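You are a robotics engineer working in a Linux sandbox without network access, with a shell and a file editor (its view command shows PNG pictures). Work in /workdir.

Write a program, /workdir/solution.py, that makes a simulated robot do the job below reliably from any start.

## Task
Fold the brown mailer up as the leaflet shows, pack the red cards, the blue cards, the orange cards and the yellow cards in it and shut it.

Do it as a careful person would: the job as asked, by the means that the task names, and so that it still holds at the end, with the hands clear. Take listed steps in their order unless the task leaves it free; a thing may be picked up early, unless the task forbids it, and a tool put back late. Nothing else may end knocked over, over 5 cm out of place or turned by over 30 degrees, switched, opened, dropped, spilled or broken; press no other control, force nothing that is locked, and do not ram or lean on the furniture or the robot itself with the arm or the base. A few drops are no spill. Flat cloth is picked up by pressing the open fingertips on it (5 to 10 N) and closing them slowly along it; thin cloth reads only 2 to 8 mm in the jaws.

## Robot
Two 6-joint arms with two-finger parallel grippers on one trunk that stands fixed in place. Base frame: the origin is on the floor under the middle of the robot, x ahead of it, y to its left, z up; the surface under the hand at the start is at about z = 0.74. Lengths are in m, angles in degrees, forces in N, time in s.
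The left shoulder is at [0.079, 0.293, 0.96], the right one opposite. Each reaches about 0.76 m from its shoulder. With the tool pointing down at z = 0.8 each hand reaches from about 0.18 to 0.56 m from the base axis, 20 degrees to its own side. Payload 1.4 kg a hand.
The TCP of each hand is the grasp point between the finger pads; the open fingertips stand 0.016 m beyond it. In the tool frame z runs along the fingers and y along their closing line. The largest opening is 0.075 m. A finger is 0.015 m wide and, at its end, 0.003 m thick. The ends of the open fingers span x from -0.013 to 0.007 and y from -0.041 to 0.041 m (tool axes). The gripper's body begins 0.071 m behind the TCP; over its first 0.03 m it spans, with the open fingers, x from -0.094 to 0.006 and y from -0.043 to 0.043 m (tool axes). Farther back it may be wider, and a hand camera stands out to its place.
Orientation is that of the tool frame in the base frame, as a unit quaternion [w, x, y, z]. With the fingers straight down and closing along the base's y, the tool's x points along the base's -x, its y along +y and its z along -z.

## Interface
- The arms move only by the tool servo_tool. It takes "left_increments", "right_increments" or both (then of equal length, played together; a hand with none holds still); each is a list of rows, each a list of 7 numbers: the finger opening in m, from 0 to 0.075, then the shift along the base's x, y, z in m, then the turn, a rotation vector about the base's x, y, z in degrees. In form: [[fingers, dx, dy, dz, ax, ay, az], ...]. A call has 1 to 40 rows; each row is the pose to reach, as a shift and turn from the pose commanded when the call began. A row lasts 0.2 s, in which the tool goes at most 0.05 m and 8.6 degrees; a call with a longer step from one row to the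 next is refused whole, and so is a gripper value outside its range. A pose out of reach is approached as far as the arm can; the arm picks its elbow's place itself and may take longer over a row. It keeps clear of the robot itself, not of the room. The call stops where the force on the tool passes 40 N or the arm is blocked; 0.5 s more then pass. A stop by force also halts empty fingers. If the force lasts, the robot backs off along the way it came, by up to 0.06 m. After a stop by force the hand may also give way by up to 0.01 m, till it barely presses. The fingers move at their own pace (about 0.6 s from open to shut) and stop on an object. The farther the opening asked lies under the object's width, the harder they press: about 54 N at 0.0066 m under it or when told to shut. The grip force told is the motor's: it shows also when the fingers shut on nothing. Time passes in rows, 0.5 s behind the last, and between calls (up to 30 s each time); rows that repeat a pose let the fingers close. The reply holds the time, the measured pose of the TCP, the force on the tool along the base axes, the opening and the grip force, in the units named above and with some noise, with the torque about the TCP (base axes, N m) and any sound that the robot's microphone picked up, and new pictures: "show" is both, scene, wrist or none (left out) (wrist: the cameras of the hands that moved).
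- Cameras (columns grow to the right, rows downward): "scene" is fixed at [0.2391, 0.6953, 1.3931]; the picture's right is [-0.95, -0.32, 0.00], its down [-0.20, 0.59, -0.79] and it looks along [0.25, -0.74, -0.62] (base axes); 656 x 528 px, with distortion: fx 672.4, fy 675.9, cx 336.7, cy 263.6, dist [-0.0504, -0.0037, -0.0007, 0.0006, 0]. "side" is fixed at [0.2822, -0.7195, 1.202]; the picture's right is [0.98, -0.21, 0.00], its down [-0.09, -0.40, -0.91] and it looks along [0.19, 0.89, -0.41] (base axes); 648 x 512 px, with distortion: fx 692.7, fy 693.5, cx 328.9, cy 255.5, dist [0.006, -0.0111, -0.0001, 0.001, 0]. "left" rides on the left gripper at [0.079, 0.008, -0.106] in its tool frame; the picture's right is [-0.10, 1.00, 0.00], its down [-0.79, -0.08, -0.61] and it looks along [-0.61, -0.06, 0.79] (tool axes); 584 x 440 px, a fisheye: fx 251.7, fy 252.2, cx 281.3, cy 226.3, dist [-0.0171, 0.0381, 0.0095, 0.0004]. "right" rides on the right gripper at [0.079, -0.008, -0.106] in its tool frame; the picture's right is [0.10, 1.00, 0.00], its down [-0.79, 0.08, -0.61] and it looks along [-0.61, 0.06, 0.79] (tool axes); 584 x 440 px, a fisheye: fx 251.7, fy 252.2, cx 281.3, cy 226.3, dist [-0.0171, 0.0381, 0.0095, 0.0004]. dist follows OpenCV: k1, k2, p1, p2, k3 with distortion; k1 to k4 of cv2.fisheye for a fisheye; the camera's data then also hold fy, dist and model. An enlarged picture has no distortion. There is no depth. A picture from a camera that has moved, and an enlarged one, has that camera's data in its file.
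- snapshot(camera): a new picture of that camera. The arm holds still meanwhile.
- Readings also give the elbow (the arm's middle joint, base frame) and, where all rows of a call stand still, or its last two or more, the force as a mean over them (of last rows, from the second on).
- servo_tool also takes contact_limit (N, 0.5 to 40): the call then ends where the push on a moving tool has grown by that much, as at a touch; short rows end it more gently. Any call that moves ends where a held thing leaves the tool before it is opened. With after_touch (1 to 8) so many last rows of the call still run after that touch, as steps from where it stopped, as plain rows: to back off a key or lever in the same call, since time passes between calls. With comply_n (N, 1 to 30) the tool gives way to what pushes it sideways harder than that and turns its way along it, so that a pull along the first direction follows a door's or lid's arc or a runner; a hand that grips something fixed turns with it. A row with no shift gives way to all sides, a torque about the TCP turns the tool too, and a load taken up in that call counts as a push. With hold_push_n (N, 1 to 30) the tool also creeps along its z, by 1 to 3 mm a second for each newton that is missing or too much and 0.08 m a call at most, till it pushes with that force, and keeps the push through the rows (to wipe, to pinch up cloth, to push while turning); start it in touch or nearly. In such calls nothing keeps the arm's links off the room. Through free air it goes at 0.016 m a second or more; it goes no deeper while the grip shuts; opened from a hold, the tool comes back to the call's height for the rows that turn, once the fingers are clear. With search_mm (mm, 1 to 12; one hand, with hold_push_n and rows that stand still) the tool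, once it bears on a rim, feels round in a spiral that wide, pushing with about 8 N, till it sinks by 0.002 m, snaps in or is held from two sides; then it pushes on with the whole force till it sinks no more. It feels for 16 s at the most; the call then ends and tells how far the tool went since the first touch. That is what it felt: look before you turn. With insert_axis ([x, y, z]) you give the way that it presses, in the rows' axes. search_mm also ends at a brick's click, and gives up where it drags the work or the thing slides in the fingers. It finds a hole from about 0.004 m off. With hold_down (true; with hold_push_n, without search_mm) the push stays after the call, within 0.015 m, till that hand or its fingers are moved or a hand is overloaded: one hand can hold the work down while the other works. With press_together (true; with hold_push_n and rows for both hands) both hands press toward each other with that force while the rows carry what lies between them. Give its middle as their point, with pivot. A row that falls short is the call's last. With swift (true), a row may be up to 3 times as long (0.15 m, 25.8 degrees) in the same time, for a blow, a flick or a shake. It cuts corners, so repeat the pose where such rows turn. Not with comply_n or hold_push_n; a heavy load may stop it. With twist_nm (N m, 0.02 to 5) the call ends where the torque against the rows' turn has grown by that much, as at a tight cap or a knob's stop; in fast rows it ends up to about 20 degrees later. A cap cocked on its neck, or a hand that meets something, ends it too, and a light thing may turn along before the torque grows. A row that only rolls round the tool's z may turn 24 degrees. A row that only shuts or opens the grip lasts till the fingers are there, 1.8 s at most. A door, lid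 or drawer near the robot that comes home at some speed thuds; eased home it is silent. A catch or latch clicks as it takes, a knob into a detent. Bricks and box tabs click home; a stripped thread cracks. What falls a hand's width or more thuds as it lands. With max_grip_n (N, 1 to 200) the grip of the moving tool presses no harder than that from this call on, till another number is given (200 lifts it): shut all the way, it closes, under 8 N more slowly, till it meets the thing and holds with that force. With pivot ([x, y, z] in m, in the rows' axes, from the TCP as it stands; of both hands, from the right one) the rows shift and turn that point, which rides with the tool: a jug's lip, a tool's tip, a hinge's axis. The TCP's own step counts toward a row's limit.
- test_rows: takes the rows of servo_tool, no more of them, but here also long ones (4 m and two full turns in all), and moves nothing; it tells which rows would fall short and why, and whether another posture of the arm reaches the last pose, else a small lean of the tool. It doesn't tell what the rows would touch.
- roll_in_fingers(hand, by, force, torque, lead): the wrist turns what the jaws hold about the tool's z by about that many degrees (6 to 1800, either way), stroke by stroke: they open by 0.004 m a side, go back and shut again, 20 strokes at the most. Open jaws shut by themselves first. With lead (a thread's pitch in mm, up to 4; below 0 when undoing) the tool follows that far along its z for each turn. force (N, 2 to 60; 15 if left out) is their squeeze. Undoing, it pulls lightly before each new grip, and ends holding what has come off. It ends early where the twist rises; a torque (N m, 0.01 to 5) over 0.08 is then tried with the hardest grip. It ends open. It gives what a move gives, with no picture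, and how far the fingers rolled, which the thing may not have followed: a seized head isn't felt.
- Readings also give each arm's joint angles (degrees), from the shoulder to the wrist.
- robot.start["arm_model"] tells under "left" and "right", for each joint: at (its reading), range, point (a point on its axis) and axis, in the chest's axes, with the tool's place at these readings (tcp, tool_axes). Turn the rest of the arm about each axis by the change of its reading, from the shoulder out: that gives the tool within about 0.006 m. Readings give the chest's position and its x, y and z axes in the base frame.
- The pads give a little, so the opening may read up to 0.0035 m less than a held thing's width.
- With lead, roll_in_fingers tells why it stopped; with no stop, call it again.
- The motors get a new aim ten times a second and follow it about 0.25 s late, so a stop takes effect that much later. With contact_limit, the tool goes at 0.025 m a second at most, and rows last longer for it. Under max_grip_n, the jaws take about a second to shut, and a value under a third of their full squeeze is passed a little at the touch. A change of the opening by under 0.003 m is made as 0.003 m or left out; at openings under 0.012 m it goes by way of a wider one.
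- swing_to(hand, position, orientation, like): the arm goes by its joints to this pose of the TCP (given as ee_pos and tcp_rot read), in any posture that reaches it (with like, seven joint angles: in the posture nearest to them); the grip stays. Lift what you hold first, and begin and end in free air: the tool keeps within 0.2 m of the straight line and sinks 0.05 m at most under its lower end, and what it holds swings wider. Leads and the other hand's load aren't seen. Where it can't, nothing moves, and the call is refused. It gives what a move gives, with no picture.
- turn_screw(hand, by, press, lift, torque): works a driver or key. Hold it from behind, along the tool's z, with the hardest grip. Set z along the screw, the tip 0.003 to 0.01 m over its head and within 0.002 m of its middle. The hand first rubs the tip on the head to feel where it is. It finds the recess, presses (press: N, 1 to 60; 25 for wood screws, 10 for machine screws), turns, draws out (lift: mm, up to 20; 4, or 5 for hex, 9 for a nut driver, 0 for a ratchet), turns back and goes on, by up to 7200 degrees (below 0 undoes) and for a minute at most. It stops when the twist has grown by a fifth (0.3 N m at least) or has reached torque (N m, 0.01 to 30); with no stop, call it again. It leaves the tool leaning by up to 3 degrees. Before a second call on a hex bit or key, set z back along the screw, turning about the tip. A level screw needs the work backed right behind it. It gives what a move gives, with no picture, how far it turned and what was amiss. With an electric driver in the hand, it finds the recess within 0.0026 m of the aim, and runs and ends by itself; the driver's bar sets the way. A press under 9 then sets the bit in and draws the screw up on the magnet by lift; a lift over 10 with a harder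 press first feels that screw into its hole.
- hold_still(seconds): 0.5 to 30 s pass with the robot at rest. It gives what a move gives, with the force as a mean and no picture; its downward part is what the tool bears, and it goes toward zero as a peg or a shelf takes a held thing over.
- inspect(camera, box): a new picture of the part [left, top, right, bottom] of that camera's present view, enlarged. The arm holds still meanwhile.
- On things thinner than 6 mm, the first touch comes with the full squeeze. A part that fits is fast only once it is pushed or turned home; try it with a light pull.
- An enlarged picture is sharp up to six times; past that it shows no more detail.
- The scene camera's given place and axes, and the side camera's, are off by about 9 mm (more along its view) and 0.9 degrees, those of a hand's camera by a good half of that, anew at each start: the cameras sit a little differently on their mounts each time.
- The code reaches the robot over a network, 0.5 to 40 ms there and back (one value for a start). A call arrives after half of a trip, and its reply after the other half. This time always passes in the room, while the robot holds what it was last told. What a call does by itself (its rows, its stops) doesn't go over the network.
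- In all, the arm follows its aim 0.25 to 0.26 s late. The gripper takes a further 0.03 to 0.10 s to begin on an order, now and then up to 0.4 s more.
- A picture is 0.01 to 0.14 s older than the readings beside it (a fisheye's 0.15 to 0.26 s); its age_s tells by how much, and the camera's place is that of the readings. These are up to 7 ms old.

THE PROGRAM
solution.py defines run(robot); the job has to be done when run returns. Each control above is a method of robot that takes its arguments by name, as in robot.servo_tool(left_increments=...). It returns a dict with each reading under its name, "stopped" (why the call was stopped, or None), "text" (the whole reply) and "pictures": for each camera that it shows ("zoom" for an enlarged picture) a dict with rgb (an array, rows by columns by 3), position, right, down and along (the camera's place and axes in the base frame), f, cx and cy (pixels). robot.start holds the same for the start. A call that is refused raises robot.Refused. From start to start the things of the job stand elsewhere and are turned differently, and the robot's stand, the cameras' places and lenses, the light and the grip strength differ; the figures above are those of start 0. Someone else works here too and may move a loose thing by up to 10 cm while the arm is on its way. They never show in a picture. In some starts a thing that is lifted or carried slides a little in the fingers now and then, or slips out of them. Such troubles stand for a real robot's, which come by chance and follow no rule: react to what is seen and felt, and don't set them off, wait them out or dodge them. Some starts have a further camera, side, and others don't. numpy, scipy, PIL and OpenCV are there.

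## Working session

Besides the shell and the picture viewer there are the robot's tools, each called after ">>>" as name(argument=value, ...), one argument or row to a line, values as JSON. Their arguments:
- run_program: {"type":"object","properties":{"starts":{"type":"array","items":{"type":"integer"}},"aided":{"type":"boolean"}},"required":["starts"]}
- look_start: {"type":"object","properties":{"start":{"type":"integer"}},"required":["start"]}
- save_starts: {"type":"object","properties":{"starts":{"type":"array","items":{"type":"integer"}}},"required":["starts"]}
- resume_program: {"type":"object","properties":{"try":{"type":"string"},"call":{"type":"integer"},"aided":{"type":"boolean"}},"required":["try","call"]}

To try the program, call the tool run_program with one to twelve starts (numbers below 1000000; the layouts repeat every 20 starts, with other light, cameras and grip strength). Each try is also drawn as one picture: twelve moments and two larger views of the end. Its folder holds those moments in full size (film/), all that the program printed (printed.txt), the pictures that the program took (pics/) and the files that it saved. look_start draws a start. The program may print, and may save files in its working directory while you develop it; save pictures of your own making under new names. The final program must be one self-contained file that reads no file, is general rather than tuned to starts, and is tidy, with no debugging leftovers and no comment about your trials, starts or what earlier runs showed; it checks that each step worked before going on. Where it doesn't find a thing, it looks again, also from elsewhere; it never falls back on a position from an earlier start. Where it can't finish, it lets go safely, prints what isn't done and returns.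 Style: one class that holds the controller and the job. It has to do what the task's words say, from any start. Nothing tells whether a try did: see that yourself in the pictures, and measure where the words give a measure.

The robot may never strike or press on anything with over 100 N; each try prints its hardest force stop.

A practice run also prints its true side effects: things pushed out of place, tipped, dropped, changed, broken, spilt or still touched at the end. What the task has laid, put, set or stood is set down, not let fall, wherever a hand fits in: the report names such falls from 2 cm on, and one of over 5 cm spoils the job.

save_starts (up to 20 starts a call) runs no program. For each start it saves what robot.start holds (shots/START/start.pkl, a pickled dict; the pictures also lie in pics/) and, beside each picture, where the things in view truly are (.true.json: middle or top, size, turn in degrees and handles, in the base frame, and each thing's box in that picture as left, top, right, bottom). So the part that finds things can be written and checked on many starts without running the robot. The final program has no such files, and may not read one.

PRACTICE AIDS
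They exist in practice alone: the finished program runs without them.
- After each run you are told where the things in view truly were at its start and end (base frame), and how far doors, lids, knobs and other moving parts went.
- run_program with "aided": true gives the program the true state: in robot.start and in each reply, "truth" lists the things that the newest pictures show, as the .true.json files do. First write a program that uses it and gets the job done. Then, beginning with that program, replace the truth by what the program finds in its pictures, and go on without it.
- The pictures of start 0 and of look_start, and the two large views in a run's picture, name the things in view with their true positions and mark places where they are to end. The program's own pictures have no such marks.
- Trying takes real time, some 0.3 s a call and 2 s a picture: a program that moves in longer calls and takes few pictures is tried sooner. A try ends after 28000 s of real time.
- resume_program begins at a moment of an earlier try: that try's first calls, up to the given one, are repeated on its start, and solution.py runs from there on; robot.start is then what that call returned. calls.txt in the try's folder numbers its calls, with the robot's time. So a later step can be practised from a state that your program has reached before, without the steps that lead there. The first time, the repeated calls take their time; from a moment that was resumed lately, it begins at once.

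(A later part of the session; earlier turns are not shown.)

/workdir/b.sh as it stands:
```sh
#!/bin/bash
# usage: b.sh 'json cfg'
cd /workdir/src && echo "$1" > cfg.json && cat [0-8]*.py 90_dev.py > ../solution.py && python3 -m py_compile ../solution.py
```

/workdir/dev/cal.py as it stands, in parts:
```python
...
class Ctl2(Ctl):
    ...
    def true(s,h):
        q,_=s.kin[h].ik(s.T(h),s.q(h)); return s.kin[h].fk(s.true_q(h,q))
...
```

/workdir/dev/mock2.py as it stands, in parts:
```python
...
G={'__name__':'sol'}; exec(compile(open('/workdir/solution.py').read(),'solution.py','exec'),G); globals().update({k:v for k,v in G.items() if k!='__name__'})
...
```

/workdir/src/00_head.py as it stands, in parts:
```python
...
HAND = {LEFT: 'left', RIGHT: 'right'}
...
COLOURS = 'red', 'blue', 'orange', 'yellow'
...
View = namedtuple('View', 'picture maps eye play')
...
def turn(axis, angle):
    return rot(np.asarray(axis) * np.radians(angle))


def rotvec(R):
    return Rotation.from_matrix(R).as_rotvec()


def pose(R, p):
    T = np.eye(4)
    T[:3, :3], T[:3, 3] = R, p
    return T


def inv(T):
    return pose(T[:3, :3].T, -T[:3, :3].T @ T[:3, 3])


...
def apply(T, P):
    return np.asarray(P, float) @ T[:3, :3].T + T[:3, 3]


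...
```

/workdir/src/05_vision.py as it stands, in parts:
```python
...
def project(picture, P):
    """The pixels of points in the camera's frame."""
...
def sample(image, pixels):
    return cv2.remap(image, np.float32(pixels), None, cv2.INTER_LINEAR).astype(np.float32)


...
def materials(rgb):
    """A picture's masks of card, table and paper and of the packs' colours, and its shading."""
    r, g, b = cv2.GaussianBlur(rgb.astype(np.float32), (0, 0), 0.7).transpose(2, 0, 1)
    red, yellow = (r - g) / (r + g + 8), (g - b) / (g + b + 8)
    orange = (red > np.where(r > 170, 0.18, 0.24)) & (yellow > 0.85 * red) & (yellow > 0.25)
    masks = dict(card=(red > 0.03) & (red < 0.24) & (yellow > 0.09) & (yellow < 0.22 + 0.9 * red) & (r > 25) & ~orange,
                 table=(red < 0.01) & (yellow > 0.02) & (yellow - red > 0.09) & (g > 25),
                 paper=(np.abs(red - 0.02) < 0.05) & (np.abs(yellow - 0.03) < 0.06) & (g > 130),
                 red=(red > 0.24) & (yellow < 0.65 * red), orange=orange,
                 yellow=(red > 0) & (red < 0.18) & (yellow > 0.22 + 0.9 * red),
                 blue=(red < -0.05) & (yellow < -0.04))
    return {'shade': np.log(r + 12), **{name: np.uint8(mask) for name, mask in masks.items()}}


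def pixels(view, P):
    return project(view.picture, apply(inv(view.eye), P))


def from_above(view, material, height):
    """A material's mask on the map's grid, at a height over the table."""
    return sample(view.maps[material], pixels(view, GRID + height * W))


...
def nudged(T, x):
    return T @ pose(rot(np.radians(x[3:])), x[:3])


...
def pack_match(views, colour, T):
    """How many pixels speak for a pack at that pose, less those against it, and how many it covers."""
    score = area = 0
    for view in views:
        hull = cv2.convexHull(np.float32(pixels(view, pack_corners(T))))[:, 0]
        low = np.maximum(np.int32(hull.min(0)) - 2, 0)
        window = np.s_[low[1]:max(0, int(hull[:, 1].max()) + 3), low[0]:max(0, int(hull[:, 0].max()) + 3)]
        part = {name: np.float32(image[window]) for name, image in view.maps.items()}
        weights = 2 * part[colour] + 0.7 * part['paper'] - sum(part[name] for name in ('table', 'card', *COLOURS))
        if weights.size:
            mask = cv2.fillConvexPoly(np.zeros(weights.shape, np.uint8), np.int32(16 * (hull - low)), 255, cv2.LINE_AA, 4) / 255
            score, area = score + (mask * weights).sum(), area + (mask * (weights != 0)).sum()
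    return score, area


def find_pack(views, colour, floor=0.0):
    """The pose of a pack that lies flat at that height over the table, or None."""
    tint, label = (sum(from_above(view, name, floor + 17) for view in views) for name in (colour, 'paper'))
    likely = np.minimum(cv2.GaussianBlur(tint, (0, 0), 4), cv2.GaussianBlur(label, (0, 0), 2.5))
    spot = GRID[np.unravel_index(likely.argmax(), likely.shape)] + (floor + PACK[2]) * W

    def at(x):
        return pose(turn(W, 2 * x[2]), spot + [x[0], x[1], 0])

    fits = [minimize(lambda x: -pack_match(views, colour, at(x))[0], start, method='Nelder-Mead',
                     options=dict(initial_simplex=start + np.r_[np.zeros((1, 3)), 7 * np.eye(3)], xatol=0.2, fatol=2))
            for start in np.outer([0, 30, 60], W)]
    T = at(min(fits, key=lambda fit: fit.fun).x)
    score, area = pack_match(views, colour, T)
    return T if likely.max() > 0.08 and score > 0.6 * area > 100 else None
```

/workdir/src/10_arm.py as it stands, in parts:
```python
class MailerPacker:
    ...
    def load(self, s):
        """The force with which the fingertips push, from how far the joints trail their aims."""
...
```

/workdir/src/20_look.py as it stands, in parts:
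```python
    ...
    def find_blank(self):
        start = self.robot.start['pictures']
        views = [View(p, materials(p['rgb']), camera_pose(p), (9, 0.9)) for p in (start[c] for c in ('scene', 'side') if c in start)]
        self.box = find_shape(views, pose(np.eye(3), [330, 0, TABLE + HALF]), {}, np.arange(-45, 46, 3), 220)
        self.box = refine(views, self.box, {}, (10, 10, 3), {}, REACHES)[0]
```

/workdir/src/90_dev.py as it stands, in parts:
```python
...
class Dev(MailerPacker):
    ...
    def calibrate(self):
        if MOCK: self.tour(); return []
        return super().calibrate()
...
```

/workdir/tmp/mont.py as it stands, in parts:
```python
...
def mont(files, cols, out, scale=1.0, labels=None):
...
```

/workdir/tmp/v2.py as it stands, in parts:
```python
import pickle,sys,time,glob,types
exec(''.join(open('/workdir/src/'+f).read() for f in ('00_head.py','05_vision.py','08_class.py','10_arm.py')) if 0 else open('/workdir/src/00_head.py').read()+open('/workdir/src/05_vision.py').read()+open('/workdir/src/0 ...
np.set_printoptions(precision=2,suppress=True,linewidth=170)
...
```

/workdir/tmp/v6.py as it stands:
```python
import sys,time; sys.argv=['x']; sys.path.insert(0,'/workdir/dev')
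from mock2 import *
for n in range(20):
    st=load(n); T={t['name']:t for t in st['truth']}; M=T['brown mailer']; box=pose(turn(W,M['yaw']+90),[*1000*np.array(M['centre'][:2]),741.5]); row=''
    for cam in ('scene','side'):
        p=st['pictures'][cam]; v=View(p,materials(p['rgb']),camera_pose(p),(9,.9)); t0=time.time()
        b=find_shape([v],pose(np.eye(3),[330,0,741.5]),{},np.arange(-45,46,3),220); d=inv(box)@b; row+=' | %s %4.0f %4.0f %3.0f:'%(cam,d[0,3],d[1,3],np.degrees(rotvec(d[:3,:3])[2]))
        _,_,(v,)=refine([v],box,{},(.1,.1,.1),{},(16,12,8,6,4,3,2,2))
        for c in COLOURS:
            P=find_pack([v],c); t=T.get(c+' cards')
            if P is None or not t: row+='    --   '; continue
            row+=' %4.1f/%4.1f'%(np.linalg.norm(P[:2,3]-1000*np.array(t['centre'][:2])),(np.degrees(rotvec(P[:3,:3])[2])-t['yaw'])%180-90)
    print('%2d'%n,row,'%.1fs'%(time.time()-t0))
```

>>> run_program(
  starts=[0,1,15,17,18],
  aided=true,
)

```text
start 0: the program ran to its end; ended at 73 s after 51 calls; force stops 0; side effects: none; picture: runs/072_start0/film.png
truly, at the start (base frame, m): brown mailer middle [0.287, -0.014, 0.741], turned -67.0 degrees; red cards middle [0.475, 0.251, 0.749], turned -137.0 degrees; brown mailer inside top [0.291, -0.013, 0.743], turned -67.0 degrees; blue cards middle [0.504, -0.171, 0.749], turned 118.0 degrees; orange cards middle [0.603, 0.17, 0.749], turned -82.0 degrees; yellow cards middle [0.604, -0.085, 0.749], turned 10.0 degrees; brown mailer right outer wall middle [0.336, -0.127, 0.741], turned to 0.0 degrees (shut 90.0, open 0.0); brown mailer left back ear middle [0.325, 0.131, 0.741], turned to 0.0 degrees (shut 90.0, open 0.0); brown mailer right wall top middle [0.348, -0.157, 0.741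], turned to 0.0 degrees (shut 90.0, open 0.0); brown mailer left lid wing middle [0.418, 0.154, 0.741], turned to 0.0 degrees (shut 90.0, open 0.0); brown mailer right front ear middle [0.25, -0.159, 0.741], turned to -0.0 degrees (shut 90.0, open 0.0); brown mailer right inner wall middle [0.361, -0.186, 0.741], turned to 0.0 degrees (shut 90.0, open 0.0); brown mailer right back ear middle [0.418, -0.087, 0.741], turned to 0.0 degrees (shut 90.0, open 0.0); brown mailer front wall middle [0.202, -0.051, 0.741], turned to 0.0 degrees (shut 90.0, open 0.0); brown mailer left wall top middle [0.227, 0.128, 0.741], turned to 0.0 degrees (shut 90.0, open 0.0); brown mailer left outer wall middle [0.239, 0.098, 0.741], turned to 0.0 degrees (shut 90.0, open 0.0)
truly, at the end (base frame, m): brown mailer middle [0.287, -0.014, 0.741], turned -67.0 degrees; red cards middle [0.475, 0.251, 0.749], turned -137.0 degrees; brown mailer inside top [0.291, -0.013, 0.743], turned -67.0 degrees; blue cards middle [0.504, -0.171, 0.749], turned 118.0 degrees; orange cards middle [0.603, 0.17, 0.749], turned -82.0 degrees; yellow cards middle [0.604, -0.085, 0.749], turned 10.0 degrees; pink ticket roll middle [0.306, -0.308, 0.755], turned -40.0 degrees; pink ticket roll middle [0.234, -0.31, 0.755], turned -90.0 degrees; pink ticket roll middle [0.31, -0.382, 0.755], turned -15.0 degrees; pink ticket roll middle [0.372, -0.338, 0.755], turned 10.0 degrees; pink ticket roll middle [0.238, -0.383, 0.755], turned -65.0 degrees; brown mailer right inner wall middle [0.361, -0.186, 0.741], turned to 0.0 degrees (shut 90.0, open 0.0); brown mailer left inner wall middle [0.214, 0.158, 0.741], turned to 0.0 degrees (shut 90.0, open 0.0); brown mailer left back ear middle [0.325, 0.131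, 0.741], turned to 0.0 degrees (shut 90.0, open 0.0); brown mailer right front ear middle [0.25, -0.159, 0.741], turned to -0.0 degrees (shut 90.0, open 0.0); brown mailer right wall top middle [0.348, -0.157, 0.741], turned to 0.0 degrees (shut 90.0, open 0.0)
truly, parts that move: brown mailer right outer wall turns from 90 (shut) to 0 (open) degrees: 0 at the start, 0 to 0 on the way, 0 at the end; brown mailer left back ear turns from 90 (shut) to 0 (open) degrees: 0 at the start, 0 to 0 on the way, 0 at the end; brown mailer right wall top turns from 90 (shut) to 0 (open) degrees: 0 at the start, 0 to 0 on the way, 0 at the end; brown mailer left lid wing turns from 90 (shut) to 0 (open) degrees: 0 at the start, 0 to 0 on the way, 0 at the end; brown mailer right front ear turns from 90 (shut) to 0 (open) degrees: -0 at the start, -0 to -0 on the way, -0 at the end; brown mailer right inner wall turns from 90 (shut) to 0 (open) degrees: 0 at the start, 0 to 0 on the way, 0 at the end; brown mailer right back ear turns from 90 (shut) to 0 (open) degrees: 0 at the start, 0 to 0 on the way, 0 at the end; brown mailer front wall turns from 90 (shut) to 0 (open) degrees: 0 at the start, 0 to 0 on the way, 0 at the end
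calibration [12, 11] 5.3
calibration [12, 11] 5.4
#51 t64 gauge:  off [ 0.2 -1.   0. ] -0.4 tilt 0
gauge [-0.2  1.   0. ] 0.4 stand -1.245744619168783 [ 0.1 -1.   0. ] 
 [ 0.1  0.7 -0.9 -0.5  0.9 -0.7  0.4 -2.9 -1.6 -0.2 -0.1 -0.1] 
 [ 0.6  0.3 -0.6 -1.4  0.4  1.   7.1 -6.8  2.   0.1  0.1 -0. ]

start 1: the program ran to its end; ended at 74 s after 51 calls; force stops 0; side effects: none; picture: runs/072_start1/film.png
truly, at the start (base frame, m): brown mailer middle [0.238, -0.001, 0.741], turned -107.0 degrees; red cards middle [0.454, 0.152, 0.749], turned 26.0 degrees; brown mailer inside top [0.242, -0.002, 0.743], turned -107.0 degrees; blue cards middle [0.455, -0.247, 0.749], turned -8.0 degrees; orange cards middle [0.562, 0.211, 0.749], turned 115.0 degrees; yellow cards middle [0.541, -0.224, 0.749], turned 65.0 degrees; brown mailer left inner wall middle [0.291, 0.178, 0.741], turned to 0.0 degrees (shut 90.0, open 0.0); brown mailer left wall top middle [0.282, 0.148, 0.741], turned to 0.0 degrees (shut 90.0, open 0.0); brown mailer left back ear middle [0.359, 0.087, 0.741], turned to 0.0 degrees (shut 90.0, open 0.0); brown mailer left outer wall middle [0.273, 0.117, 0.741], turned to 0.0 degrees (shut 90.0, open 0.0); brown mailer left lid wing middle [0.446, 0.045, 0.741], turned to 0.0 degrees (shut 90.0, open 0.0); brown mailer right back ear middle [0.292, -0.14, 0.741], turned to 0.0 degrees (shut 90.0, open 0.0); brown mailer left front ear middle [0.184, 0.139, 0.741], turned to -0.0 degrees (shut 90.0, open 0.0); brown mailer right lid wing middle [0.386, -0.153, 0.741], turned to 0.0 degrees (shut 90.0, open 0.0); brown mailer right outer wall middle [0.203, -0.118, 0.741], turned to 0.0 degrees (shut 90.0, open 0.0); brown mailer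 back wall middle [0.327, -0.027, 0.741], turned to -0.0 degrees (shut 90.0, open 0.0)
truly, at the end (base frame, m): brown mailer middle [0.238, -0.001, 0.741], turned -107.0 degrees; red cards middle [0.454, 0.152, 0.749], turned 26.0 degrees; brown mailer inside top [0.242, -0.002, 0.743], turned -107.0 degrees; blue cards middle [0.455, -0.247, 0.749], turned -8.0 degrees; orange cards middle [0.562, 0.211, 0.749], turned 115.0 degrees; yellow cards middle [0.541, -0.224, 0.749], turned 65.0 degrees; pink ticket roll middle [0.256, -0.358, 0.755], turned -40.0 degrees; pink ticket roll middle [0.322, -0.388, 0.755], turned 10.0 degrees; brown mailer left inner wall middle [0.291, 0.178, 0.741], turned to 0.0 degrees (shut 90.0, open 0.0); pink ticket roll middle [0.184, -0.36, 0.755], turned -90.0 degrees; pink ticket roll middle [0.26, -0.432, 0.755], turned -15.0 degrees; brown mailer left wall top middle [0.282, 0.148, 0.741], turned to 0.0 degrees (shut 90.0, open 0.0); brown mailer right back ear middle [0.292, -0.14, 0.741], turned to 0.0 degrees (shut 90.0, open 0.0); brown mailer right inner wall middle [0.184, -0.18, 0.741], turned to 0.0 degrees (shut 90.0, open 0.0); brown mailer right lid wing middle [0.386, -0.153, 0.741], turned to 0.0 degrees (shut 90.0, open 0.0); pink ticket roll middle [0.188, -0.433, 0.755], turned -65.0 degrees
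truly, parts that move: brown mailer left inner wall turns from 90 (shut) to 0 (open) degrees: 0 at the start, 0 to 0 on the way, 0 at the end; brown mailer left wall top turns from 90 (shut) to 0 (open) degrees: 0 at the start, 0 to 0 on the way, 0 at the end; brown mailer left back ear turns from 90 (shut) to 0 (open) degrees: 0 at the start, 0 to 0 on the way, 0 at the end; brown mailer left outer wall turns from 90 (shut) to 0 (open) degrees: 0 at the start, 0 to 0 on the way, 0 at the end; brown mailer left lid wing turns from 90 (shut) to 0 (open) degrees: 0 at the start, 0 to 0 on the way, 0 at the end; brown mailer right back ear turns from 90 (shut) to 0 (open) degrees: 0 at the start, 0 to 0 on the way, 0 at the end; brown mailer left front ear turns from 90 (shut) to 0 (open) degrees: -0 at the start, -0 to -0 on the way, -0 at the end; brown mailer right lid wing turns from 90 (shut) to 0 (open) degrees: 0 at the start, 0 to 0 on the way, 0 at the end
calibration [12, 10] 5.7
calibration [12, 10] 5.8
#51 t64 gauge:  off [7.3 1.5 0. ] -0.3 tilt 0
gauge [-7.3 -1.5  0. ] 0.3 stand -0.6352843176538467 [ 0.1 -1.1  0. ] 
 [ 0.   0.4  0.1 -0.2 -0.3 -2.3 -1.5  3.2 -5.6 -0.7 -0.3  0. ] 
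 [ 0.3  0.5 -0.2 -0.   0.1 -0.7  0.1  2.1 -6.7  0.3  0.1  0. ]

start 15: the program ran to its end; ended at 73 s after 51 calls; force stops 0; side effects: none; picture: runs/072_start15/film.png
truly, at the start (base frame, m): brown mailer middle [0.242, 0.133, 0.741], turned -92.0 degrees; red cards middle [0.399, 0.29, 0.749], turned 0.0 degrees; brown mailer inside top [0.246, 0.133, 0.743], turned -92.0 degrees; blue cards middle [0.432, -0.103, 0.749], turned 28.0 degrees; orange cards middle [0.512, 0.303, 0.749], turned 155.0 degrees; yellow cards middle [0.576, -0.145, 0.749], turned -7.0 degrees; pink ticket roll middle [0.26, -0.332, 0.755], turned -15.0 degrees; brown mailer left back ear middle [0.338, 0.248, 0.741], turned to 0.0 degrees (shut 90.0, open 0.0); brown mailer left wall top middle [0.248, 0.288, 0.741], turned to 0.0 degrees (shut 90.0, open 0.0); brown mailer left inner wall middle [0.249, 0.32, 0.741], turned to 0.0 degrees (shut 90.0, open 0.0); brown mailer left outer wall middle [0.247, 0.256, 0.741], turned to 0.0 degrees (shut 90.0, open 0.0); pink ticket roll middle [0.322, -0.288, 0.755], turned 10.0 degrees; pink ticket roll middle [0.188, -0.333, 0.755], turned -65.0 degrees; brown mailer left lid wing middle [0.432, 0.23, 0.741], turned to 0.0 degrees (shut 90.0, open 0.0); pink ticket roll middle [0.256, -0.258, 0.755], turned -40.0 degrees; pink ticket roll middle [0.184, -0.26, 0.755], turned -90.0 degrees
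truly, at the end (base frame, m): brown mailer middle [0.242, 0.133, 0.741], turned -92.0 degrees; red cards middle [0.399, 0.29, 0.749], turned 0.0 degrees; brown mailer inside top [0.246, 0.133, 0.743], turned -92.0 degrees; blue cards middle [0.432, -0.103, 0.749], turned 28.0 degrees; orange cards middle [0.512, 0.303, 0.749], turned 155.0 degrees; yellow cards middle [0.576, -0.145, 0.749], turned -7.0 degrees; pink ticket roll middle [0.256, -0.258, 0.755], turned -40.0 degrees; pink ticket roll middle [0.322, -0.288, 0.755], turned 10.0 degrees; brown mailer left inner wall middle [0.249, 0.32, 0.741], turned to 0.0 degrees (shut 90.0, open 0.0); pink ticket roll middle [0.26, -0.332, 0.755], turned -15.0 degrees; brown mailer left wall top middle [0.248, 0.288, 0.741], turned to 0.0 degrees (shut 90.0, open 0.0); brown mailer left outer wall middle [0.247, 0.256, 0.741], turned to 0.0 degrees (shut 90.0, open 0.0); brown mailer left back ear middle [0.338, 0.248, 0.741], turned to 0.0 degrees (shut 90.0, open 0.0); pink ticket roll middle [0.184, -0.26, 0.755], turned -90.0 degrees; pink ticket roll middle [0.188, -0.333, 0.755], turned -65.0 degrees; peg stand middle [0.447, -0.29, 0.767], turned -90.0 degrees
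truly, parts that move: brown mailer left back ear turns from 90 (shut) to 0 (open) degrees: 0 at the start, 0 to 0 on the way, 0 at the end; brown mailer left wall top turns from 90 (shut) to 0 (open) degrees: 0 at the start, 0 to 0 on the way, 0 at the end; brown mailer left inner wall turns from 90 (shut) to 0 (open) degrees: 0 at the start, 0 to 0 on the way, 0 at the end; brown mailer left outer wall turns from 90 (shut) to 0 (open) degrees: 0 at the start, 0 to 0 on the way, 0 at the end; brown mailer left lid wing turns from 90 (shut) to 0 (open) degrees: 0 at the start, 0 to 0 on the way, 0 at the end; brown mailer back wall turns from 90 (shut) to 0 (open) degrees: -0 at the start, -0 to -0 on the way, -0 at the end; brown mailer lid turns from 90 (shut) to 0 (open) degrees: -0 at the start, -0 to -0 on the way, -0 at the end; brown mailer tuck flap turns from 90 (shut) to 0 (open) degrees: -0 at the start, -0 to -0 on the way, -0 at the end
calibration [10, 12] 7.1
calibration [10, 12] 7.0
#51 t64 gauge:  off [-7.9  0.3  0. ] -0.3 tilt 0
gauge [ 7.9 -0.3  0. ] 0.3 stand 0.6438775174628741 [-0.  -0.9  0. ] 
 [ 0.6 -0.1 -0.1 -3.4  1.4  0.8 -4.1 -4.3  1.   0.2  0.1  0.1] 
 [ 0.   0.3 -0.6 -3.3 -0.6 -4.   3.  -5.3  4.7 -0.1  0.4 -0.1]

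start 17: the program ran to its end; ended at 73 s after 51 calls; force stops 0; side effects: none; picture: runs/072_start17/film.png
truly, at the start (base frame, m): brown mailer middle [0.419, 0.044, 0.741], turned -65.0 degrees; red cards middle [0.534, 0.314, 0.749], turned -97.0 degrees; brown mailer inside top [0.422, 0.046, 0.743], turned -65.0 degrees; blue cards middle [0.6, -0.123, 0.749], turned -173.0 degrees; orange cards middle [0.699, 0.31, 0.749], turned 88.0 degrees; yellow cards middle [0.72, -0.112, 0.749], turned 175.0 degrees; pink ticket roll middle [0.338, -0.333, 0.755], turned -65.0 degrees; pink ticket roll middle [0.41, -0.332, 0.755], turned -15.0 degrees; pink ticket roll middle [0.334, -0.26, 0.755], turned -90.0 degrees; pink ticket roll middle [0.472, -0.288, 0.755], turned 10.0 degrees; pink ticket roll middle [0.406, -0.258, 0.755], turned -40.0 degrees; peg stand middle [0.597, -0.29, 0.767], turned -90.0 degrees; brown mailer left inner wall middle [0.341, 0.214, 0.741], turned to 0.0 degrees (shut 90.0, open 0.0); brown mailer left wall top middle [0.354, 0.185, 0.741], turned to 0.0 degrees (shut 90.0, open 0.0); brown mailer right front ear middle [0.385, -0.102, 0.741], turned to -0.0 degrees (shut 90.0, open 0.0); brown mailer right inner wall middle [0.497, -0.126, 0.741], turned to 0.0 degrees (shut 90.0, open 0.0)
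truly, at the end (base frame, m): brown mailer middle [0.419, 0.044, 0.741], turned -65.0 degrees; red cards middle [0.534, 0.314, 0.749], turned -97.0 degrees; brown mailer inside top [0.422, 0.046, 0.743], turned -65.0 degrees; blue cards middle [0.6, -0.123, 0.749], turned -173.0 degrees; orange cards middle [0.699, 0.31, 0.749], turned 88.0 degrees; yellow cards middle [0.72, -0.112, 0.749], turned 175.0 degrees; pink ticket roll middle [0.334, -0.26, 0.755], turned -90.0 degrees; pink ticket roll middle [0.338, -0.333, 0.755], turned -65.0 degrees; pink ticket roll middle [0.406, -0.258, 0.755], turned -40.0 degrees; pink ticket roll middle [0.41, -0.332, 0.755], turned -15.0 degrees; brown mailer left inner wall middle [0.341, 0.214, 0.741], turned to 0.0 degrees (shut 90.0, open 0.0); brown mailer left wall top middle [0.354, 0.185, 0.741], turned to 0.0 degrees (shut 90.0, open 0.0); pink ticket roll middle [0.472, -0.288, 0.755], turned 10.0 degrees; brown mailer right front ear middle [0.385, -0.102, 0.741], turned to -0.0 degrees (shut 90.0, open 0.0); brown mailer left outer wall middle [0.367, 0.155, 0.741], turned to 0.0 degrees (shut 90.0, open 0.0); brown mailer left back ear middle [0.452, 0.19, 0.741], turned to 0.0 degrees (shut 90.0, open 0.0)
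truly, parts that move: brown mailer left inner wall turns from 90 (shut) to 0 (open) degrees: 0 at the start, 0 to 0 on the way, 0 at the end; brown mailer left wall top turns from 90 (shut) to 0 (open) degrees: 0 at the start, 0 to 0 on the way, 0 at the end; brown mailer right front ear turns from 90 (shut) to 0 (open) degrees: -0 at the start, -0 to -0 on the way, -0 at the end; brown mailer right inner wall turns from 90 (shut) to 0 (open) degrees: 0 at the start, 0 to 0 on the way, 0 at the end; brown mailer left outer wall turns from 90 (shut) to 0 (open) degrees: 0 at the start, 0 to 0 on the way, 0 at the end; brown mailer left back ear turns from 90 (shut) to 0 (open) degrees: 0 at the start, 0 to 0 on the way, 0 at the end; brown mailer left front ear turns from 90 (shut) to 0 (open) degrees: -0 at the start, -0 to -0 on the way, -0 at the end; brown mailer left lid wing turns from 90 (shut) to 0 (open) degrees: 0 at the start, 0 to 0 on the way, 0 at the end
calibration [12, 9] 6.5
calibration [12, 12] 6.3
#51 t64 gauge:  off [-7.7 -2.8  0. ] -0.6 tilt 0
gauge [7.7 2.8 0. ] 0.6 stand -0.4079013142617516 [ 0.1 -1.1  0. ] 
 [-0.5  0.6 -0.5 -2.1  1.  -0.3 -2.7 -1.4 -5.9  0.3 -0.5 -0.2] 
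 [ 0.4  0.  -0.1 -4.4 -1.5  0.1  0.6  2.7 -0.3 -0.2 -0.1 -0.1]

start 18: the program ran to its end; ended at 74 s after 51 calls; force stops 0; side effects: none; picture: runs/072_start18/film.png
truly, at the start (base frame, m): brown mailer middle [0.359, -0.143, 0.741], turned -91.0 degrees; red cards middle [0.512, 0.086, 0.749], turned 16.0 degrees; brown mailer inside top [0.363, -0.143, 0.743], turned -91.0 degrees; blue cards middle [0.488, -0.334, 0.749], turned -45.0 degrees; orange cards middle [0.655, 0.003, 0.749], turned 72.0 degrees; yellow cards middle [0.632, -0.323, 0.749], turned 176.0 degrees; brown mailer right outer wall middle [0.358, -0.266, 0.741], turned to 0.0 degrees (shut 90.0, open 0.0); brown mailer right wall top middle [0.358, -0.298, 0.741], turned to 0.0 degrees (shut 90.0, open 0.0); brown mailer right inner wall middle [0.357, -0.33, 0.741], turned to 0.0 degrees (shut 90.0, open 0.0); brown mailer right front ear middle [0.266, -0.261, 0.741], turned to -0.0 degrees (shut 90.0, open 0.0); brown mailer right back ear middle [0.45, -0.263, 0.741], turned to 0.0 degrees (shut 90.0, open 0.0); brown mailer front wall middle [0.266, -0.142, 0.741], turned to 0.0 degrees (shut 90.0, open 0.0); pink ticket roll middle [0.356, -0.458, 0.755], turned -40.0 degrees; pink ticket roll middle [0.284, -0.46, 0.755], turned -90.0 degrees; brown mailer back wall middle [0.452, -0.144, 0.741], turned to -0.0 degrees (shut 90.0, open 0.0); brown mailer right lid wing middle [0.544, -0.248, 0.741], turned to 0.0 degrees (shut 90.0, open 0.0)
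truly, at the end (base frame, m): brown mailer middle [0.359, -0.143, 0.741], turned -91.0 degrees; red cards middle [0.512, 0.086, 0.749], turned 16.0 degrees; brown mailer inside top [0.363, -0.143, 0.743], turned -91.0 degrees; blue cards middle [0.488, -0.334, 0.749], turned -45.0 degrees; orange cards middle [0.655, 0.003, 0.749], turned 72.0 degrees; yellow cards middle [0.632, -0.323, 0.749], turned 176.0 degrees; brown mailer right inner wall middle [0.357, -0.33, 0.741], turned to 0.0 degrees (shut 90.0, open 0.0); brown mailer right wall top middle [0.358, -0.298, 0.741], turned to 0.0 degrees (shut 90.0, open 0.0); brown mailer right front ear middle [0.266, -0.261, 0.741], turned to -0.0 degrees (shut 90.0, open 0.0); brown mailer right outer wall middle [0.358, -0.266, 0.741], turned to 0.0 degrees (shut 90.0, open 0.0); pink ticket roll middle [0.284, -0.46, 0.755], turned -90.0 degrees; pink ticket roll middle [0.356, -0.458, 0.755], turned -40.0 degrees; brown mailer right back ear middle [0.45, -0.263, 0.741], turned to 0.0 degrees (shut 90.0, open 0.0); brown mailer front wall middle [0.266, -0.142, 0.741], turned to 0.0 degrees (shut 90.0, open 0.0); pink ticket roll middle [0.422, -0.488, 0.755], turned 10.0 degrees; pink ticket roll middle [0.288, -0.533, 0.755], turned -65.0 degrees
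truly, parts that move: brown mailer right outer wall turns from 90 (shut) to 0 (open) degrees: 0 at the start, 0 to 0 on the way, 0 at the end; brown mailer right wall top turns from 90 (shut) to 0 (open) degrees: 0 at the start, 0 to 0 on the way, 0 at the end; brown mailer right inner wall turns from 90 (shut) to 0 (open) degrees: 0 at the start, 0 to 0 on the way, 0 at the end; brown mailer right front ear turns from 90 (shut) to 0 (open) degrees: -0 at the start, -0 to -0 on the way, -0 at the end; brown mailer right back ear turns from 90 (shut) to 0 (open) degrees: 0 at the start, 0 to 0 on the way, 0 at the end; brown mailer front wall turns from 90 (shut) to 0 (open) degrees: 0 at the start, 0 to 0 on the way, 0 at the end; brown mailer back wall turns from 90 (shut) to 0 (open) degrees: -0 at the start, -0 to -0 on the way, -0 at the end; brown mailer right lid wing turns from 90 (shut) to 0 (open) degrees: 0 at the start, 0 to 0 on the way, 0 at the end
calibration [12, 11] 6.0
calibration [12, 12] 5.8
#51 t64 gauge:  off [15.2  4.6  0. ] 1.6 tilt 0
gauge [-15.3  -4.1   0. ] -1.6 stand -1.7446464402001038 [-0.1 -0.9  0. ] 
 [ 1.7  0.2 -0.5 -0.2  1.5  1.2  1.   6.7 -4.9 -0.6  0.4  0.2] 
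 [-2.   0.4  0.4  2.5 -1.7  2.6  1.7 10.6  2.8 -0.2  0.2  0.3]
```

```bash
cd /workdir && cat > tmp/off.py <<'E'
import sys,glob,types,time; ARGS=sys.argv[1:]; sys.argv=['x']; sys.path.insert(0,'/workdir/dev')
import pickle
exec(''.join(open(f).read() for f in sorted(glob.glob('/workdir/src/[0-8]*.py'))))
np.set_printoptions(precision=1,suppress=True,linewidth=170)
sys.path.insert(0,'/workdir/tmp'); from mont import mont
def truth_of(n):
    import json; T={}
    for f in glob.glob('/workdir/shots/%d/pics/*.true.json'%(n%20)):
        d=json.load(open(f))
        for t in (d if isinstance(d,list) else d.get('things',d)): T[t['name']]=t
    return T
class Off(MailerPacker):
    def note(s,*a): pass
    def log(s,*a): pass
    def tour(s): return [(h,q,View(p,materials(p['rgb']),None,(0.7,0.2))) for h,q,p in s.shots]
def offline(d):
    st=pickle.load(open(glob.glob(d+'/log_*_start.pkl')[0],'rb')); j=Off(types.SimpleNamespace(start=st)); j.shots=pickle.load(open(glob.glob(d+'/log_*_tour.pkl')[0],'rb'))
    j.n=int(d.split('start')[-1]); j.T=truth_of(j.n); m=j.T['brown mailer']; j.true=pose(turn(W,m['yaw']+90),[*1000*np.array(m['centre'][:2]),741.5]); return j
E
cat > tmp/w1.py <<'E'
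exec(open('/workdir/tmp/off.py').read())
tiles=[]; keep={}
for d in sorted(glob.glob('/workdir/runs/072*')):
    j=offline(d); t0=time.time(); j.find_blank(); b0=inv(j.true)@j.box; views=j.calibrate(); print(j.n,time.time()-t0,b0[:2,3],np.degrees(rotvec(b0[:3,:3]))[2])
    keep[j.n]=(j.box,j.trim,j.stand,[v.eye for v in views])
    for s,i in ((1,3),(-1,15)):
        p=j.shots[i][2]; im=cv2.resize(p['rgb'][...,::-1],None,fx=3,fy=3,interpolation=cv2.INTER_CUBIC); im=np.uint8(255*(im/255.)**.6)
        P=np.array([(x,k*(37.5+t),16-h) for k in (1,-1) for x,t,h in ((3.5,0,0),(3.5,2.5,0),(-9,0,0),(3.5,0,26),(3.5,7,26))])
        for M,c in ((j.mount[s],(255,0,0)),(nudged(j.mount[s],j.trim[s][6:]),(0,0,255))):
            for u in project(p,apply(inv(M),P)): cv2.circle(im,tuple(np.int32(3*u+1)),2,c,-1)
        u=np.int32(3*project(p,apply(inv(j.mount[s]),[0,0,8]))); tiles.append(im[u[1]-80:u[1]+110,u[0]-300:u[0]+300])
mont(tiles,2,'/workdir/tmp/m1.png'); pickle.dump(keep,open('/workdir/tmp/w1.pkl','wb'))
E
python3 tmp/w1.py
```

```text
0 9.770760774612427 [-0.8 -0.6] 0.4478196246413913
1 10.181053638458252 [4.5 4.1] -0.046318521270648644
15 10.270889282226562 [-8.1 -2. ] -0.1642307431320933
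17 9.627039432525635 [3.5 7.2] -0.10491661252523694
18 10.574631214141846 [ 2.8 -2.8] 0.43532074866646603
```

View /workdir/tmp/m1.png

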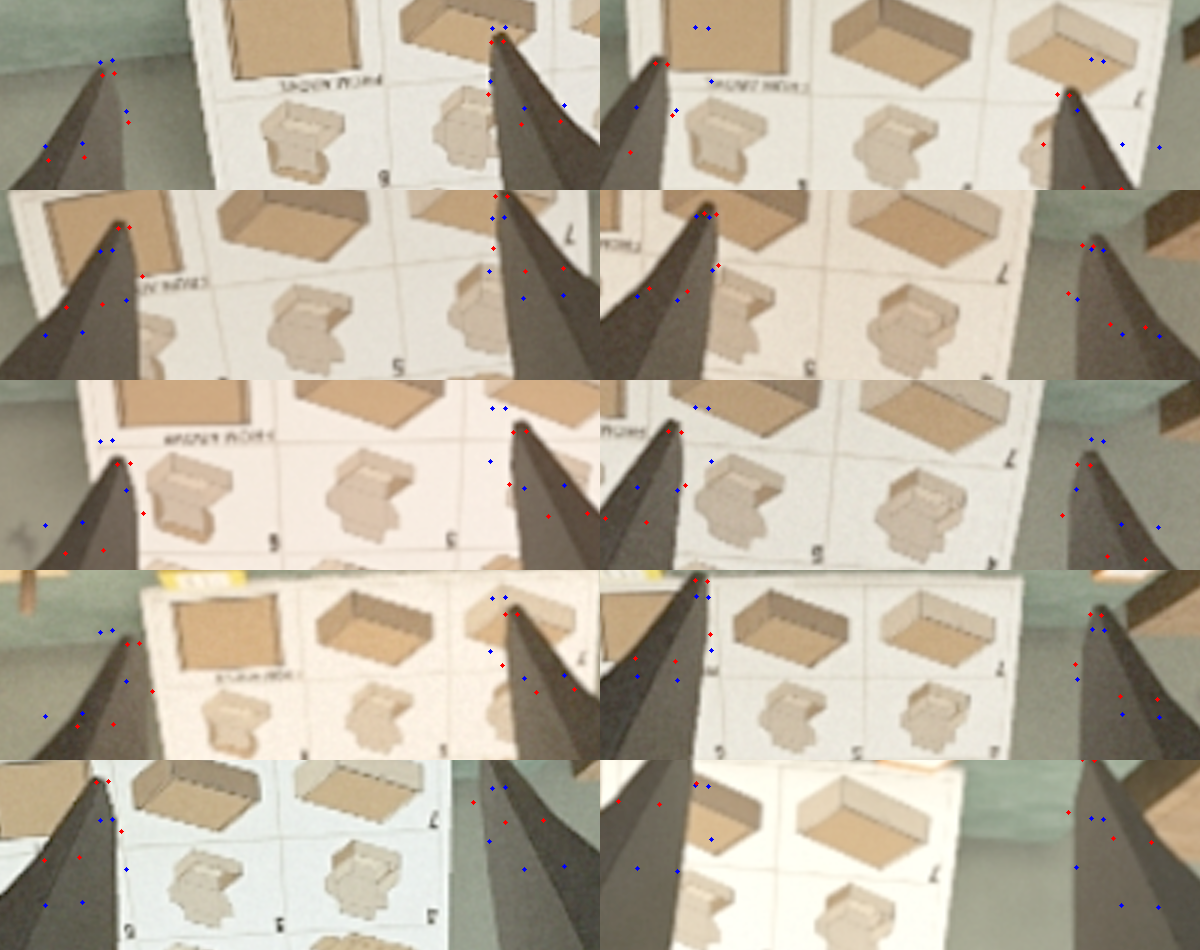

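```bash
cd /workdir && cat > tmp/w2.py <<'E'
exec(open('/workdir/tmp/off.py').read())
keep=pickle.load(open('/workdir/tmp/w1.pkl','rb')); np.set_printoptions(precision=2)
def rat(c): c=np.asarray(c,float); return np.stack([(c[...,0]-c[...,1])/(c[...,0]+c[...,1]+8),(c[...,1]-c[...,2])/(c[...,1]+c[...,2]+8)],-1)
im=np.full((900,900,3),255,np.uint8); COL=dict(red=(0,0,220),orange=(0,130,255),yellow=(0,200,200),blue=(220,60,0),card=(60,90,130),table=(0,150,0),label=(0,0,0))
px=lambda a,b:(int(350+a*700),int(600-b*700))
for d in sorted(glob.glob('/workdir/runs/072*')):
    j=offline(d); box,trim,stand,eyes=keep[j.n]; G=box@inv(j.true)
    for s in HAND:
        S={k:[] for k in COL}; per=[]
        for (h,q,p),eye in zip(j.shots,eyes):
            if h!=s: continue
            v=View(p,None,eye,None)
            def get(P):
                u=pixels(v,P); ok=(u>8).all(1)&(u<[576,432]).all(1); return sample(p['rgb'],u[ok][None])[0] if ok.any() else np.zeros((0,3))
            c=get(apply(box,[(a,b,1.5) for a in range(-100,280,12) for b in range(-60,61,12)])); c=c[rat(c)[:,0]>.04]; S['card'].append(c)
            if len(c)>20: per.append(np.median(c,0)[0])
            S['table'].append(get(apply(box,[(a,b*k,-1.5) for a in (0,30,230,260) for k in (1,-1) for b in ([225] if a<100 else [140])])))
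            for c in COLOURS:
                t=j.T[c+' cards']; T=G@pose(turn(W,t['yaw']+90),1000*np.array(t['centre']))
                if np.linalg.norm(T[:3,3]-eye[:3,3])<330:
                    S[c].append(get(apply(T,[(a,b,9) for a in (-28,28) for b in (-10,0,10)]))); S['label'].append(get(apply(T,[(a,b,9) for a in (-14,14) for b in (-8,8)])))
        S={k:np.concatenate(v) if v else np.zeros((0,3)) for k,v in S.items()}; ref=np.median(S['card'],0); gain=np.array([180,147,105])/ref
        print(j.n,s,'card',ref.round(),rat(ref),'%d..%d'%(min(per),max(per)),'table',rat(np.median(S['table'],0)),'->',rat(gain*np.median(S['table'],0)),'label',(gain*np.median(S['label'],0)).round(), ' '.join('%s %s'%(c[0],(gain*np.median(S[c],0)).round()) for c in COLOURS if len(S[c])))
        for k,v in S.items():
            for c in v[::max(1,len(v)//60)]:
                if (gain*c).max()>110 or k=='table': cv2.circle(im,px(*rat(gain*c)),1,COL[k],-1)
for a in np.arange(-.4,.8,.1): cv2.line(im,px(a,-.4),px(a,.85),(200,200,200) if abs(a)>.01 else (0,0,0)); cv2.line(im,px(-.5,a),px(.8,a),(200,200,200) if abs(a)>.01 else (0,0,0))
cv2.imwrite('/workdir/tmp/m1.png',im[150:850,150:800])
E
python3 tmp/w2.py
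```

```text
0 1 card [185. 152. 109.] [0.1  0.16] 162..204 table [-0.05  0.11] -> [-0.04  0.11] label [203. 195. 180.] r [175.  69.  52.] o [217. 140.  57.]
0 -1 card [178. 145. 103.] [0.1  0.16] 163..203 table [-0.03  0.11] -> [-0.03  0.11] label [214. 207. 190.] b [ 83. 117. 159.] y [223. 198.  69.]
1 1 card [185. 148. 105.] [0.11 0.16] 149..193 table [-0.04  0.11] -> [-0.05  0.11] label [198. 189. 170.] r [182.  72.  56.] o [199. 124.  48.]
1 -1 card [179. 138.  95.] [0.13 0.18] 145..199 table [-0.02  0.12] -> [-0.04  0.11] label [204. 199. 179.] r [164.  58.  44.] b [ 73. 101. 140.] y [215. 180.  62.]
15 1 card [182. 140. 100.] [0.13 0.16] 173..210 table [-0.01  0.11] -> [-0.04  0.11] label [203. 196. 180.] r [188.  75.  61.] b [ 85. 118. 159.] o [203. 123.  50.]
15 -1 card [160. 130.  93.] [0.1  0.16] 142..172 table [-0.05  0.1 ] -> [-0.05  0.1 ] label [218. 214. 198.] b [ 84. 117. 161.] y [222. 189.  63.]
17 1 card [202. 162. 113.] [0.11 0.17] 164..224 table [-0.02  0.12] -> [-0.03  0.11] label [200. 186. 172.] r [184.  74.  56.]
17 -1 card [193. 159. 115.] [0.09 0.16] 176..201 table [-0.04  0.11] -> [-0.04  0.11] label [211. 202. 186.] b [ 77. 110. 145.]
18 1 card [182. 164. 124.] [0.05 0.14] 169..197 table [-0.06  0.1 ] -> [-0.01  0.13] label [197. 182. 166.] r [181.  71.  53.]
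18 -1 card [210. 177. 129.] [0.08 0.15] 192..228 table [-0.03  0.11] -> [-0.02  0.12] label [195. 183. 162.] b [ 70.  86. 116.] y [197. 168.  54.]
```

View /workdir/tmp/m1.png

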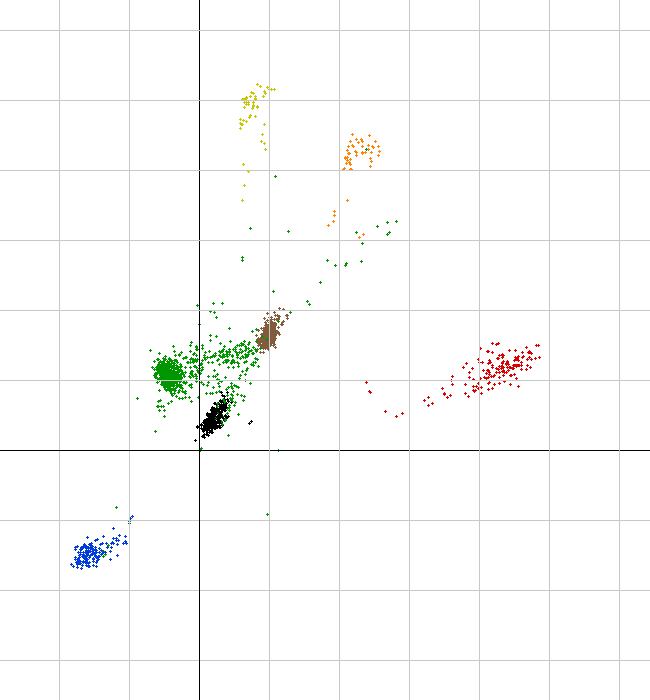

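```bash
cd /workdir && python3 - <<'E'
p='src/05_vision.py'; s=open(p).read()
a=s.index("    orange = (red >"); b=s.index("    return {'shade'")
s=s[:a]+'''    green = (red < 0.015) & (np.abs(yellow - 0.11) < 0.04) & (g > 50)
    red -= np.clip(np.median(np.append(red[green], -0.04)) + 0.04, -0.03, 0.035)
    orange = (red > np.where(r > 140, 0.16, 0.24)) & (yellow > 0.85 * red) & (yellow > 0.26)
    masks = dict(card=(red > 0.02) & (red < 0.24) & (yellow > 0.09) & (yellow < 0.22 + 0.9 * red) & (r > 25) & ~orange,
                 table=(red < 0.005) & (yellow > 0.02) & (yellow - red > 0.09) & (g > 25),
                 paper=(np.abs(red - 0.02) < 0.05) & (np.abs(yellow - 0.03) < 0.06) & (g > 130),
                 red=(red > 0.2) & (yellow < 0.65 * red), orange=orange,
                 yellow=(red > 0) & (red < 0.16) & (yellow > 0.22 + 0.9 * red),
                 blue=(red < -0.05) & (yellow < -0.04))
'''+s[b:]
s=s.replace("""weights = 2 * part[colour] + 0.7 * part['paper'] - sum(part[name] for name in ('table', 'card', *COLOURS))""","""weights = 2 * part[colour] + 0.7 * part['paper'] - 0.3 * part['card'] - sum(part[name] for name in ('table', *COLOURS))""")
s=s.replace("score > 0.6 * area > 100","score > 0.4 * area > 60")
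open(p,'w').write(s)
E
./b.sh "$(cat src/cfg.json)"; python3 tmp/v6.py; cat > tmp/w3.py <<'E'
exec(open('/workdir/tmp/off.py').read())
keep=pickle.load(open('/workdir/tmp/w1.pkl','rb')); tiles=[]
for d in sorted(glob.glob('/workdir/runs/072*')):
    j=offline(d); box,trim,stand,eyes=keep[j.n]; G=box@inv(j.true); views=[v._replace(eye=e) for (_,_,v),e in zip(j.tour(),eyes)]; row=''; t0=time.time()
    for c in COLOURS:
        P=find_pack(views,c); t=j.T[c+' cards']; T=G@pose(turn(W,t['yaw']+90),1000*np.array(t['centre']))
        if P is None: row+=' -- '; continue
        sc,ar=pack_match(views,c,P); row+=' %s %.1f (%.2f %d)'%((P-T)[:2,3],(np.degrees(rotvec((inv(T)@P)[:3,:3])[2])+90)%180-90,sc/ar,ar)
    print(j.n,row,time.time()-t0)
    g=sum(from_above(v,'table',0) for v in views); c=sum(from_above(v,'card',1) for v in views); pp=sum(from_above(v,'paper',0) for v in views)
    im=np.uint8(np.clip(np.stack([30*pp,70*g,25*c],-1),0,255))[::-1,::-1]; tiles.append(cv2.resize(im,None,fx=2,fy=2,interpolation=0))
mont(tiles,3,'/workdir/tmp/m1.png')
E
python3 tmp/w3.py
```

```text
 0  | scene  -15  -13  -2:  1.9/ 0.0 11.7/-0.8  1.8/ 1.3  1.0/-0.7 | side    3  -12   1:  1.4/-6.1  1.8/ 1.3  0.8/-2.9  1.0/-0.2 0.3s
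 1  | scene    9   -1  -1:    --     1.9/-0.9    --     1.8/ 0.8 | side    2   -7  -1:  1.0/-1.9    --       --       --    0.3s
 2  | scene   24    6   1:  2.7/-0.5  3.3/-4.4  3.2/-1.7  3.9/-0.6 | side   -4  -13   1:  1.2/-1.9  1.8/-0.6    --     2.0/-0.3 0.3s
 3  | scene   25  -16  -1:  2.7/ 1.9  2.9/ 2.5    --     0.9/-0.3 | side  -14  -25  -1:    --     2.5/ 4.1  1.0/ 4.1  1.2/-2.0 0.3s
 4  | scene  -12    6   0:  1.3/ 0.3  0.9/-0.1  1.8/ 1.4  0.6/ 0.3 | side   -5   17   0:  2.4/ 5.0  1.6/-0.4  7.7/ 6.4  1.8/-0.0 0.3s
 5  | scene    1  -17  -2:  3.6/ 1.0  3.3/ 0.4  2.4/-0.1  3.1/ 0.6 | side   -2   -1   1:  1.5/ 0.0  2.4/ 1.7  5.0/-0.4  2.7/-0.3 0.3s
 6  | scene    8  -21   0:  0.6/ 2.9  1.0/-0.9    --     1.3/ 0.4 | side   -9   -1   0:  1.7/ 1.2  3.8/ 2.5  1.4/-0.5  1.0/ 0.8 0.3s
 7  | scene   -4   25   0:  1.1/-2.2  2.2/-1.1  1.4/-3.5  1.3/ 0.4 | side    6   14   0:  2.6/-1.6  5.6/ 0.7  3.7/ 0.1  0.9/ 0.5 0.3s
 8  | scene   13  -27   1:  2.9/ 0.4  2.8/ 1.6  1.5/-0.2  3.9/-1.0 | side   -4  -16  -2:  2.8/ 3.7  3.7/ 1.8    --     0.3/ 3.5 0.3s
 9  | scene   -8    5   1:  1.6/-0.0  2.5/-0.9  1.4/ 1.2  2.2/ 0.4 | side   15   16  -2:  3.4/ 0.5  2.9/-2.3  8.2/-6.2  1.9/-0.3 0.3s
10  | scene    5   10   1:  2.0/ 0.1  2.1/ 1.4    --     1.2/ 0.6 | side    8  -22   1:  2.8/-3.2  3.4/-1.5  4.0/ 3.5  0.6/ 1.8 0.3s
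11  | scene    8   13   0:  3.5/ 1.0  2.8/ 1.1    --     2.9/-1.5 | side   -1   10   0:  4.0/ 7.6  2.2/-2.9  6.1/15.6  2.7/-2.0 0.3s
12  | scene  -20    1  -1:  2.6/ 0.8  3.3/-0.3  4.9/ 1.0  2.5/ 0.8 | side    1    5  -1: 618.7/45.0  1.9/-1.5  3.9/ 1.4  2.1/ 0.6 0.3s
13  | scene   -3   -6   1:  1.4/-3.0  0.8/-1.3  1.3/-5.5 223.6/42.0 | side  -15   11   1:  2.8/-1.8  2.2/ 1.8  2.6/ 1.6  2.8/-2.1 0.3s
14  | scene   27   16   1:  1.8/-0.4  1.4/-0.9  1.5/-2.6  0.6/-0.1 | side  -13   28   1:  2.6/ 2.5  1.4/ 4.9  2.2/ 5.3  0.9/-22.1 0.3s
15  | scene  -15  -18  -1:  1.3/ 0.6  1.8/ 0.2  1.6/ 4.1  1.3/-0.3 | side    4   11  -1:  2.5/-0.2  0.6/ 0.5  2.2/ 4.0  1.0/ 0.0 0.3s
16  | scene   23   -2  -1:    --     0.7/ 0.0    --     0.8/ 0.3 | side    8  -14  -1:  2.4/ 0.8  1.8/ 1.0  2.4/-3.2  1.0/-0.7 0.3s
17  | scene   11   17  -1:  0.9/ 0.7  3.1/-0.0  2.3/-0.5  3.4/ 0.3 | side   -0  -26  -1:  2.3/-6.6  5.9/ 4.7    --       --    0.3s
18  | scene   27   15   1:  3.6/-0.9  3.1/ 0.5  4.0/ 0.2  3.1/ 1.6 | side   -1   -5   1:  3.3/ 0.3  1.3/-0.4  2.0/-9.3  1.1/-0.5 0.3s
19  | scene   -9   -8  -1:  2.8/-1.5  2.1/ 1.7 17.0/-70.5  2.8/ 0.3 | side   -4   29  -1:  3.1/ 5.6  2.4/-0.3 71.3/28.9  2.1/ 0.1 0.3s
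0  [-0.2 -0.4] 0.4 (0.81 28708) [-0.   0.4] -0.2 (0.75 31560) [ 1.4 -0.7] -0.0 (0.49 21139) [-0.5 -0. ] 0.5 (0.66 25824) 1.9817368984222412
1  [ 1.3 -1.7] -0.1 (0.76 36789) [-1.4 -1.8] -0.0 (0.77 33857) [ 2.9 -1.8] 0.9 (0.48 24807) [-0.5 -2. ] -0.2 (0.63 26855) 2.244427442550659
15  [-0.4 -0.3] -0.1 (0.78 41416) [0.  1.4] -0.1 (0.82 39637) [-0.7 -0.6] -0.1 (0.51 24494) [1.  1.1] -0.7 (0.62 24450) 2.24831223487854
17  [-0.1  0.6] 0.4 (0.66 19443) [1.6 1.9] 1.8 (0.69 19238) --  [1.7 1.8] -0.2 (0.59 14415) 1.990919589996338
18  [ 2.3 -1.5] 0.1 (0.78 28173) [-2.   0.4] 0.5 (0.77 18882) [ 2.7 -2. ] 0.2 (0.43 21237) [-1.7 -1.1] 0.1 (0.50 11238) 2.0403943061828613
```

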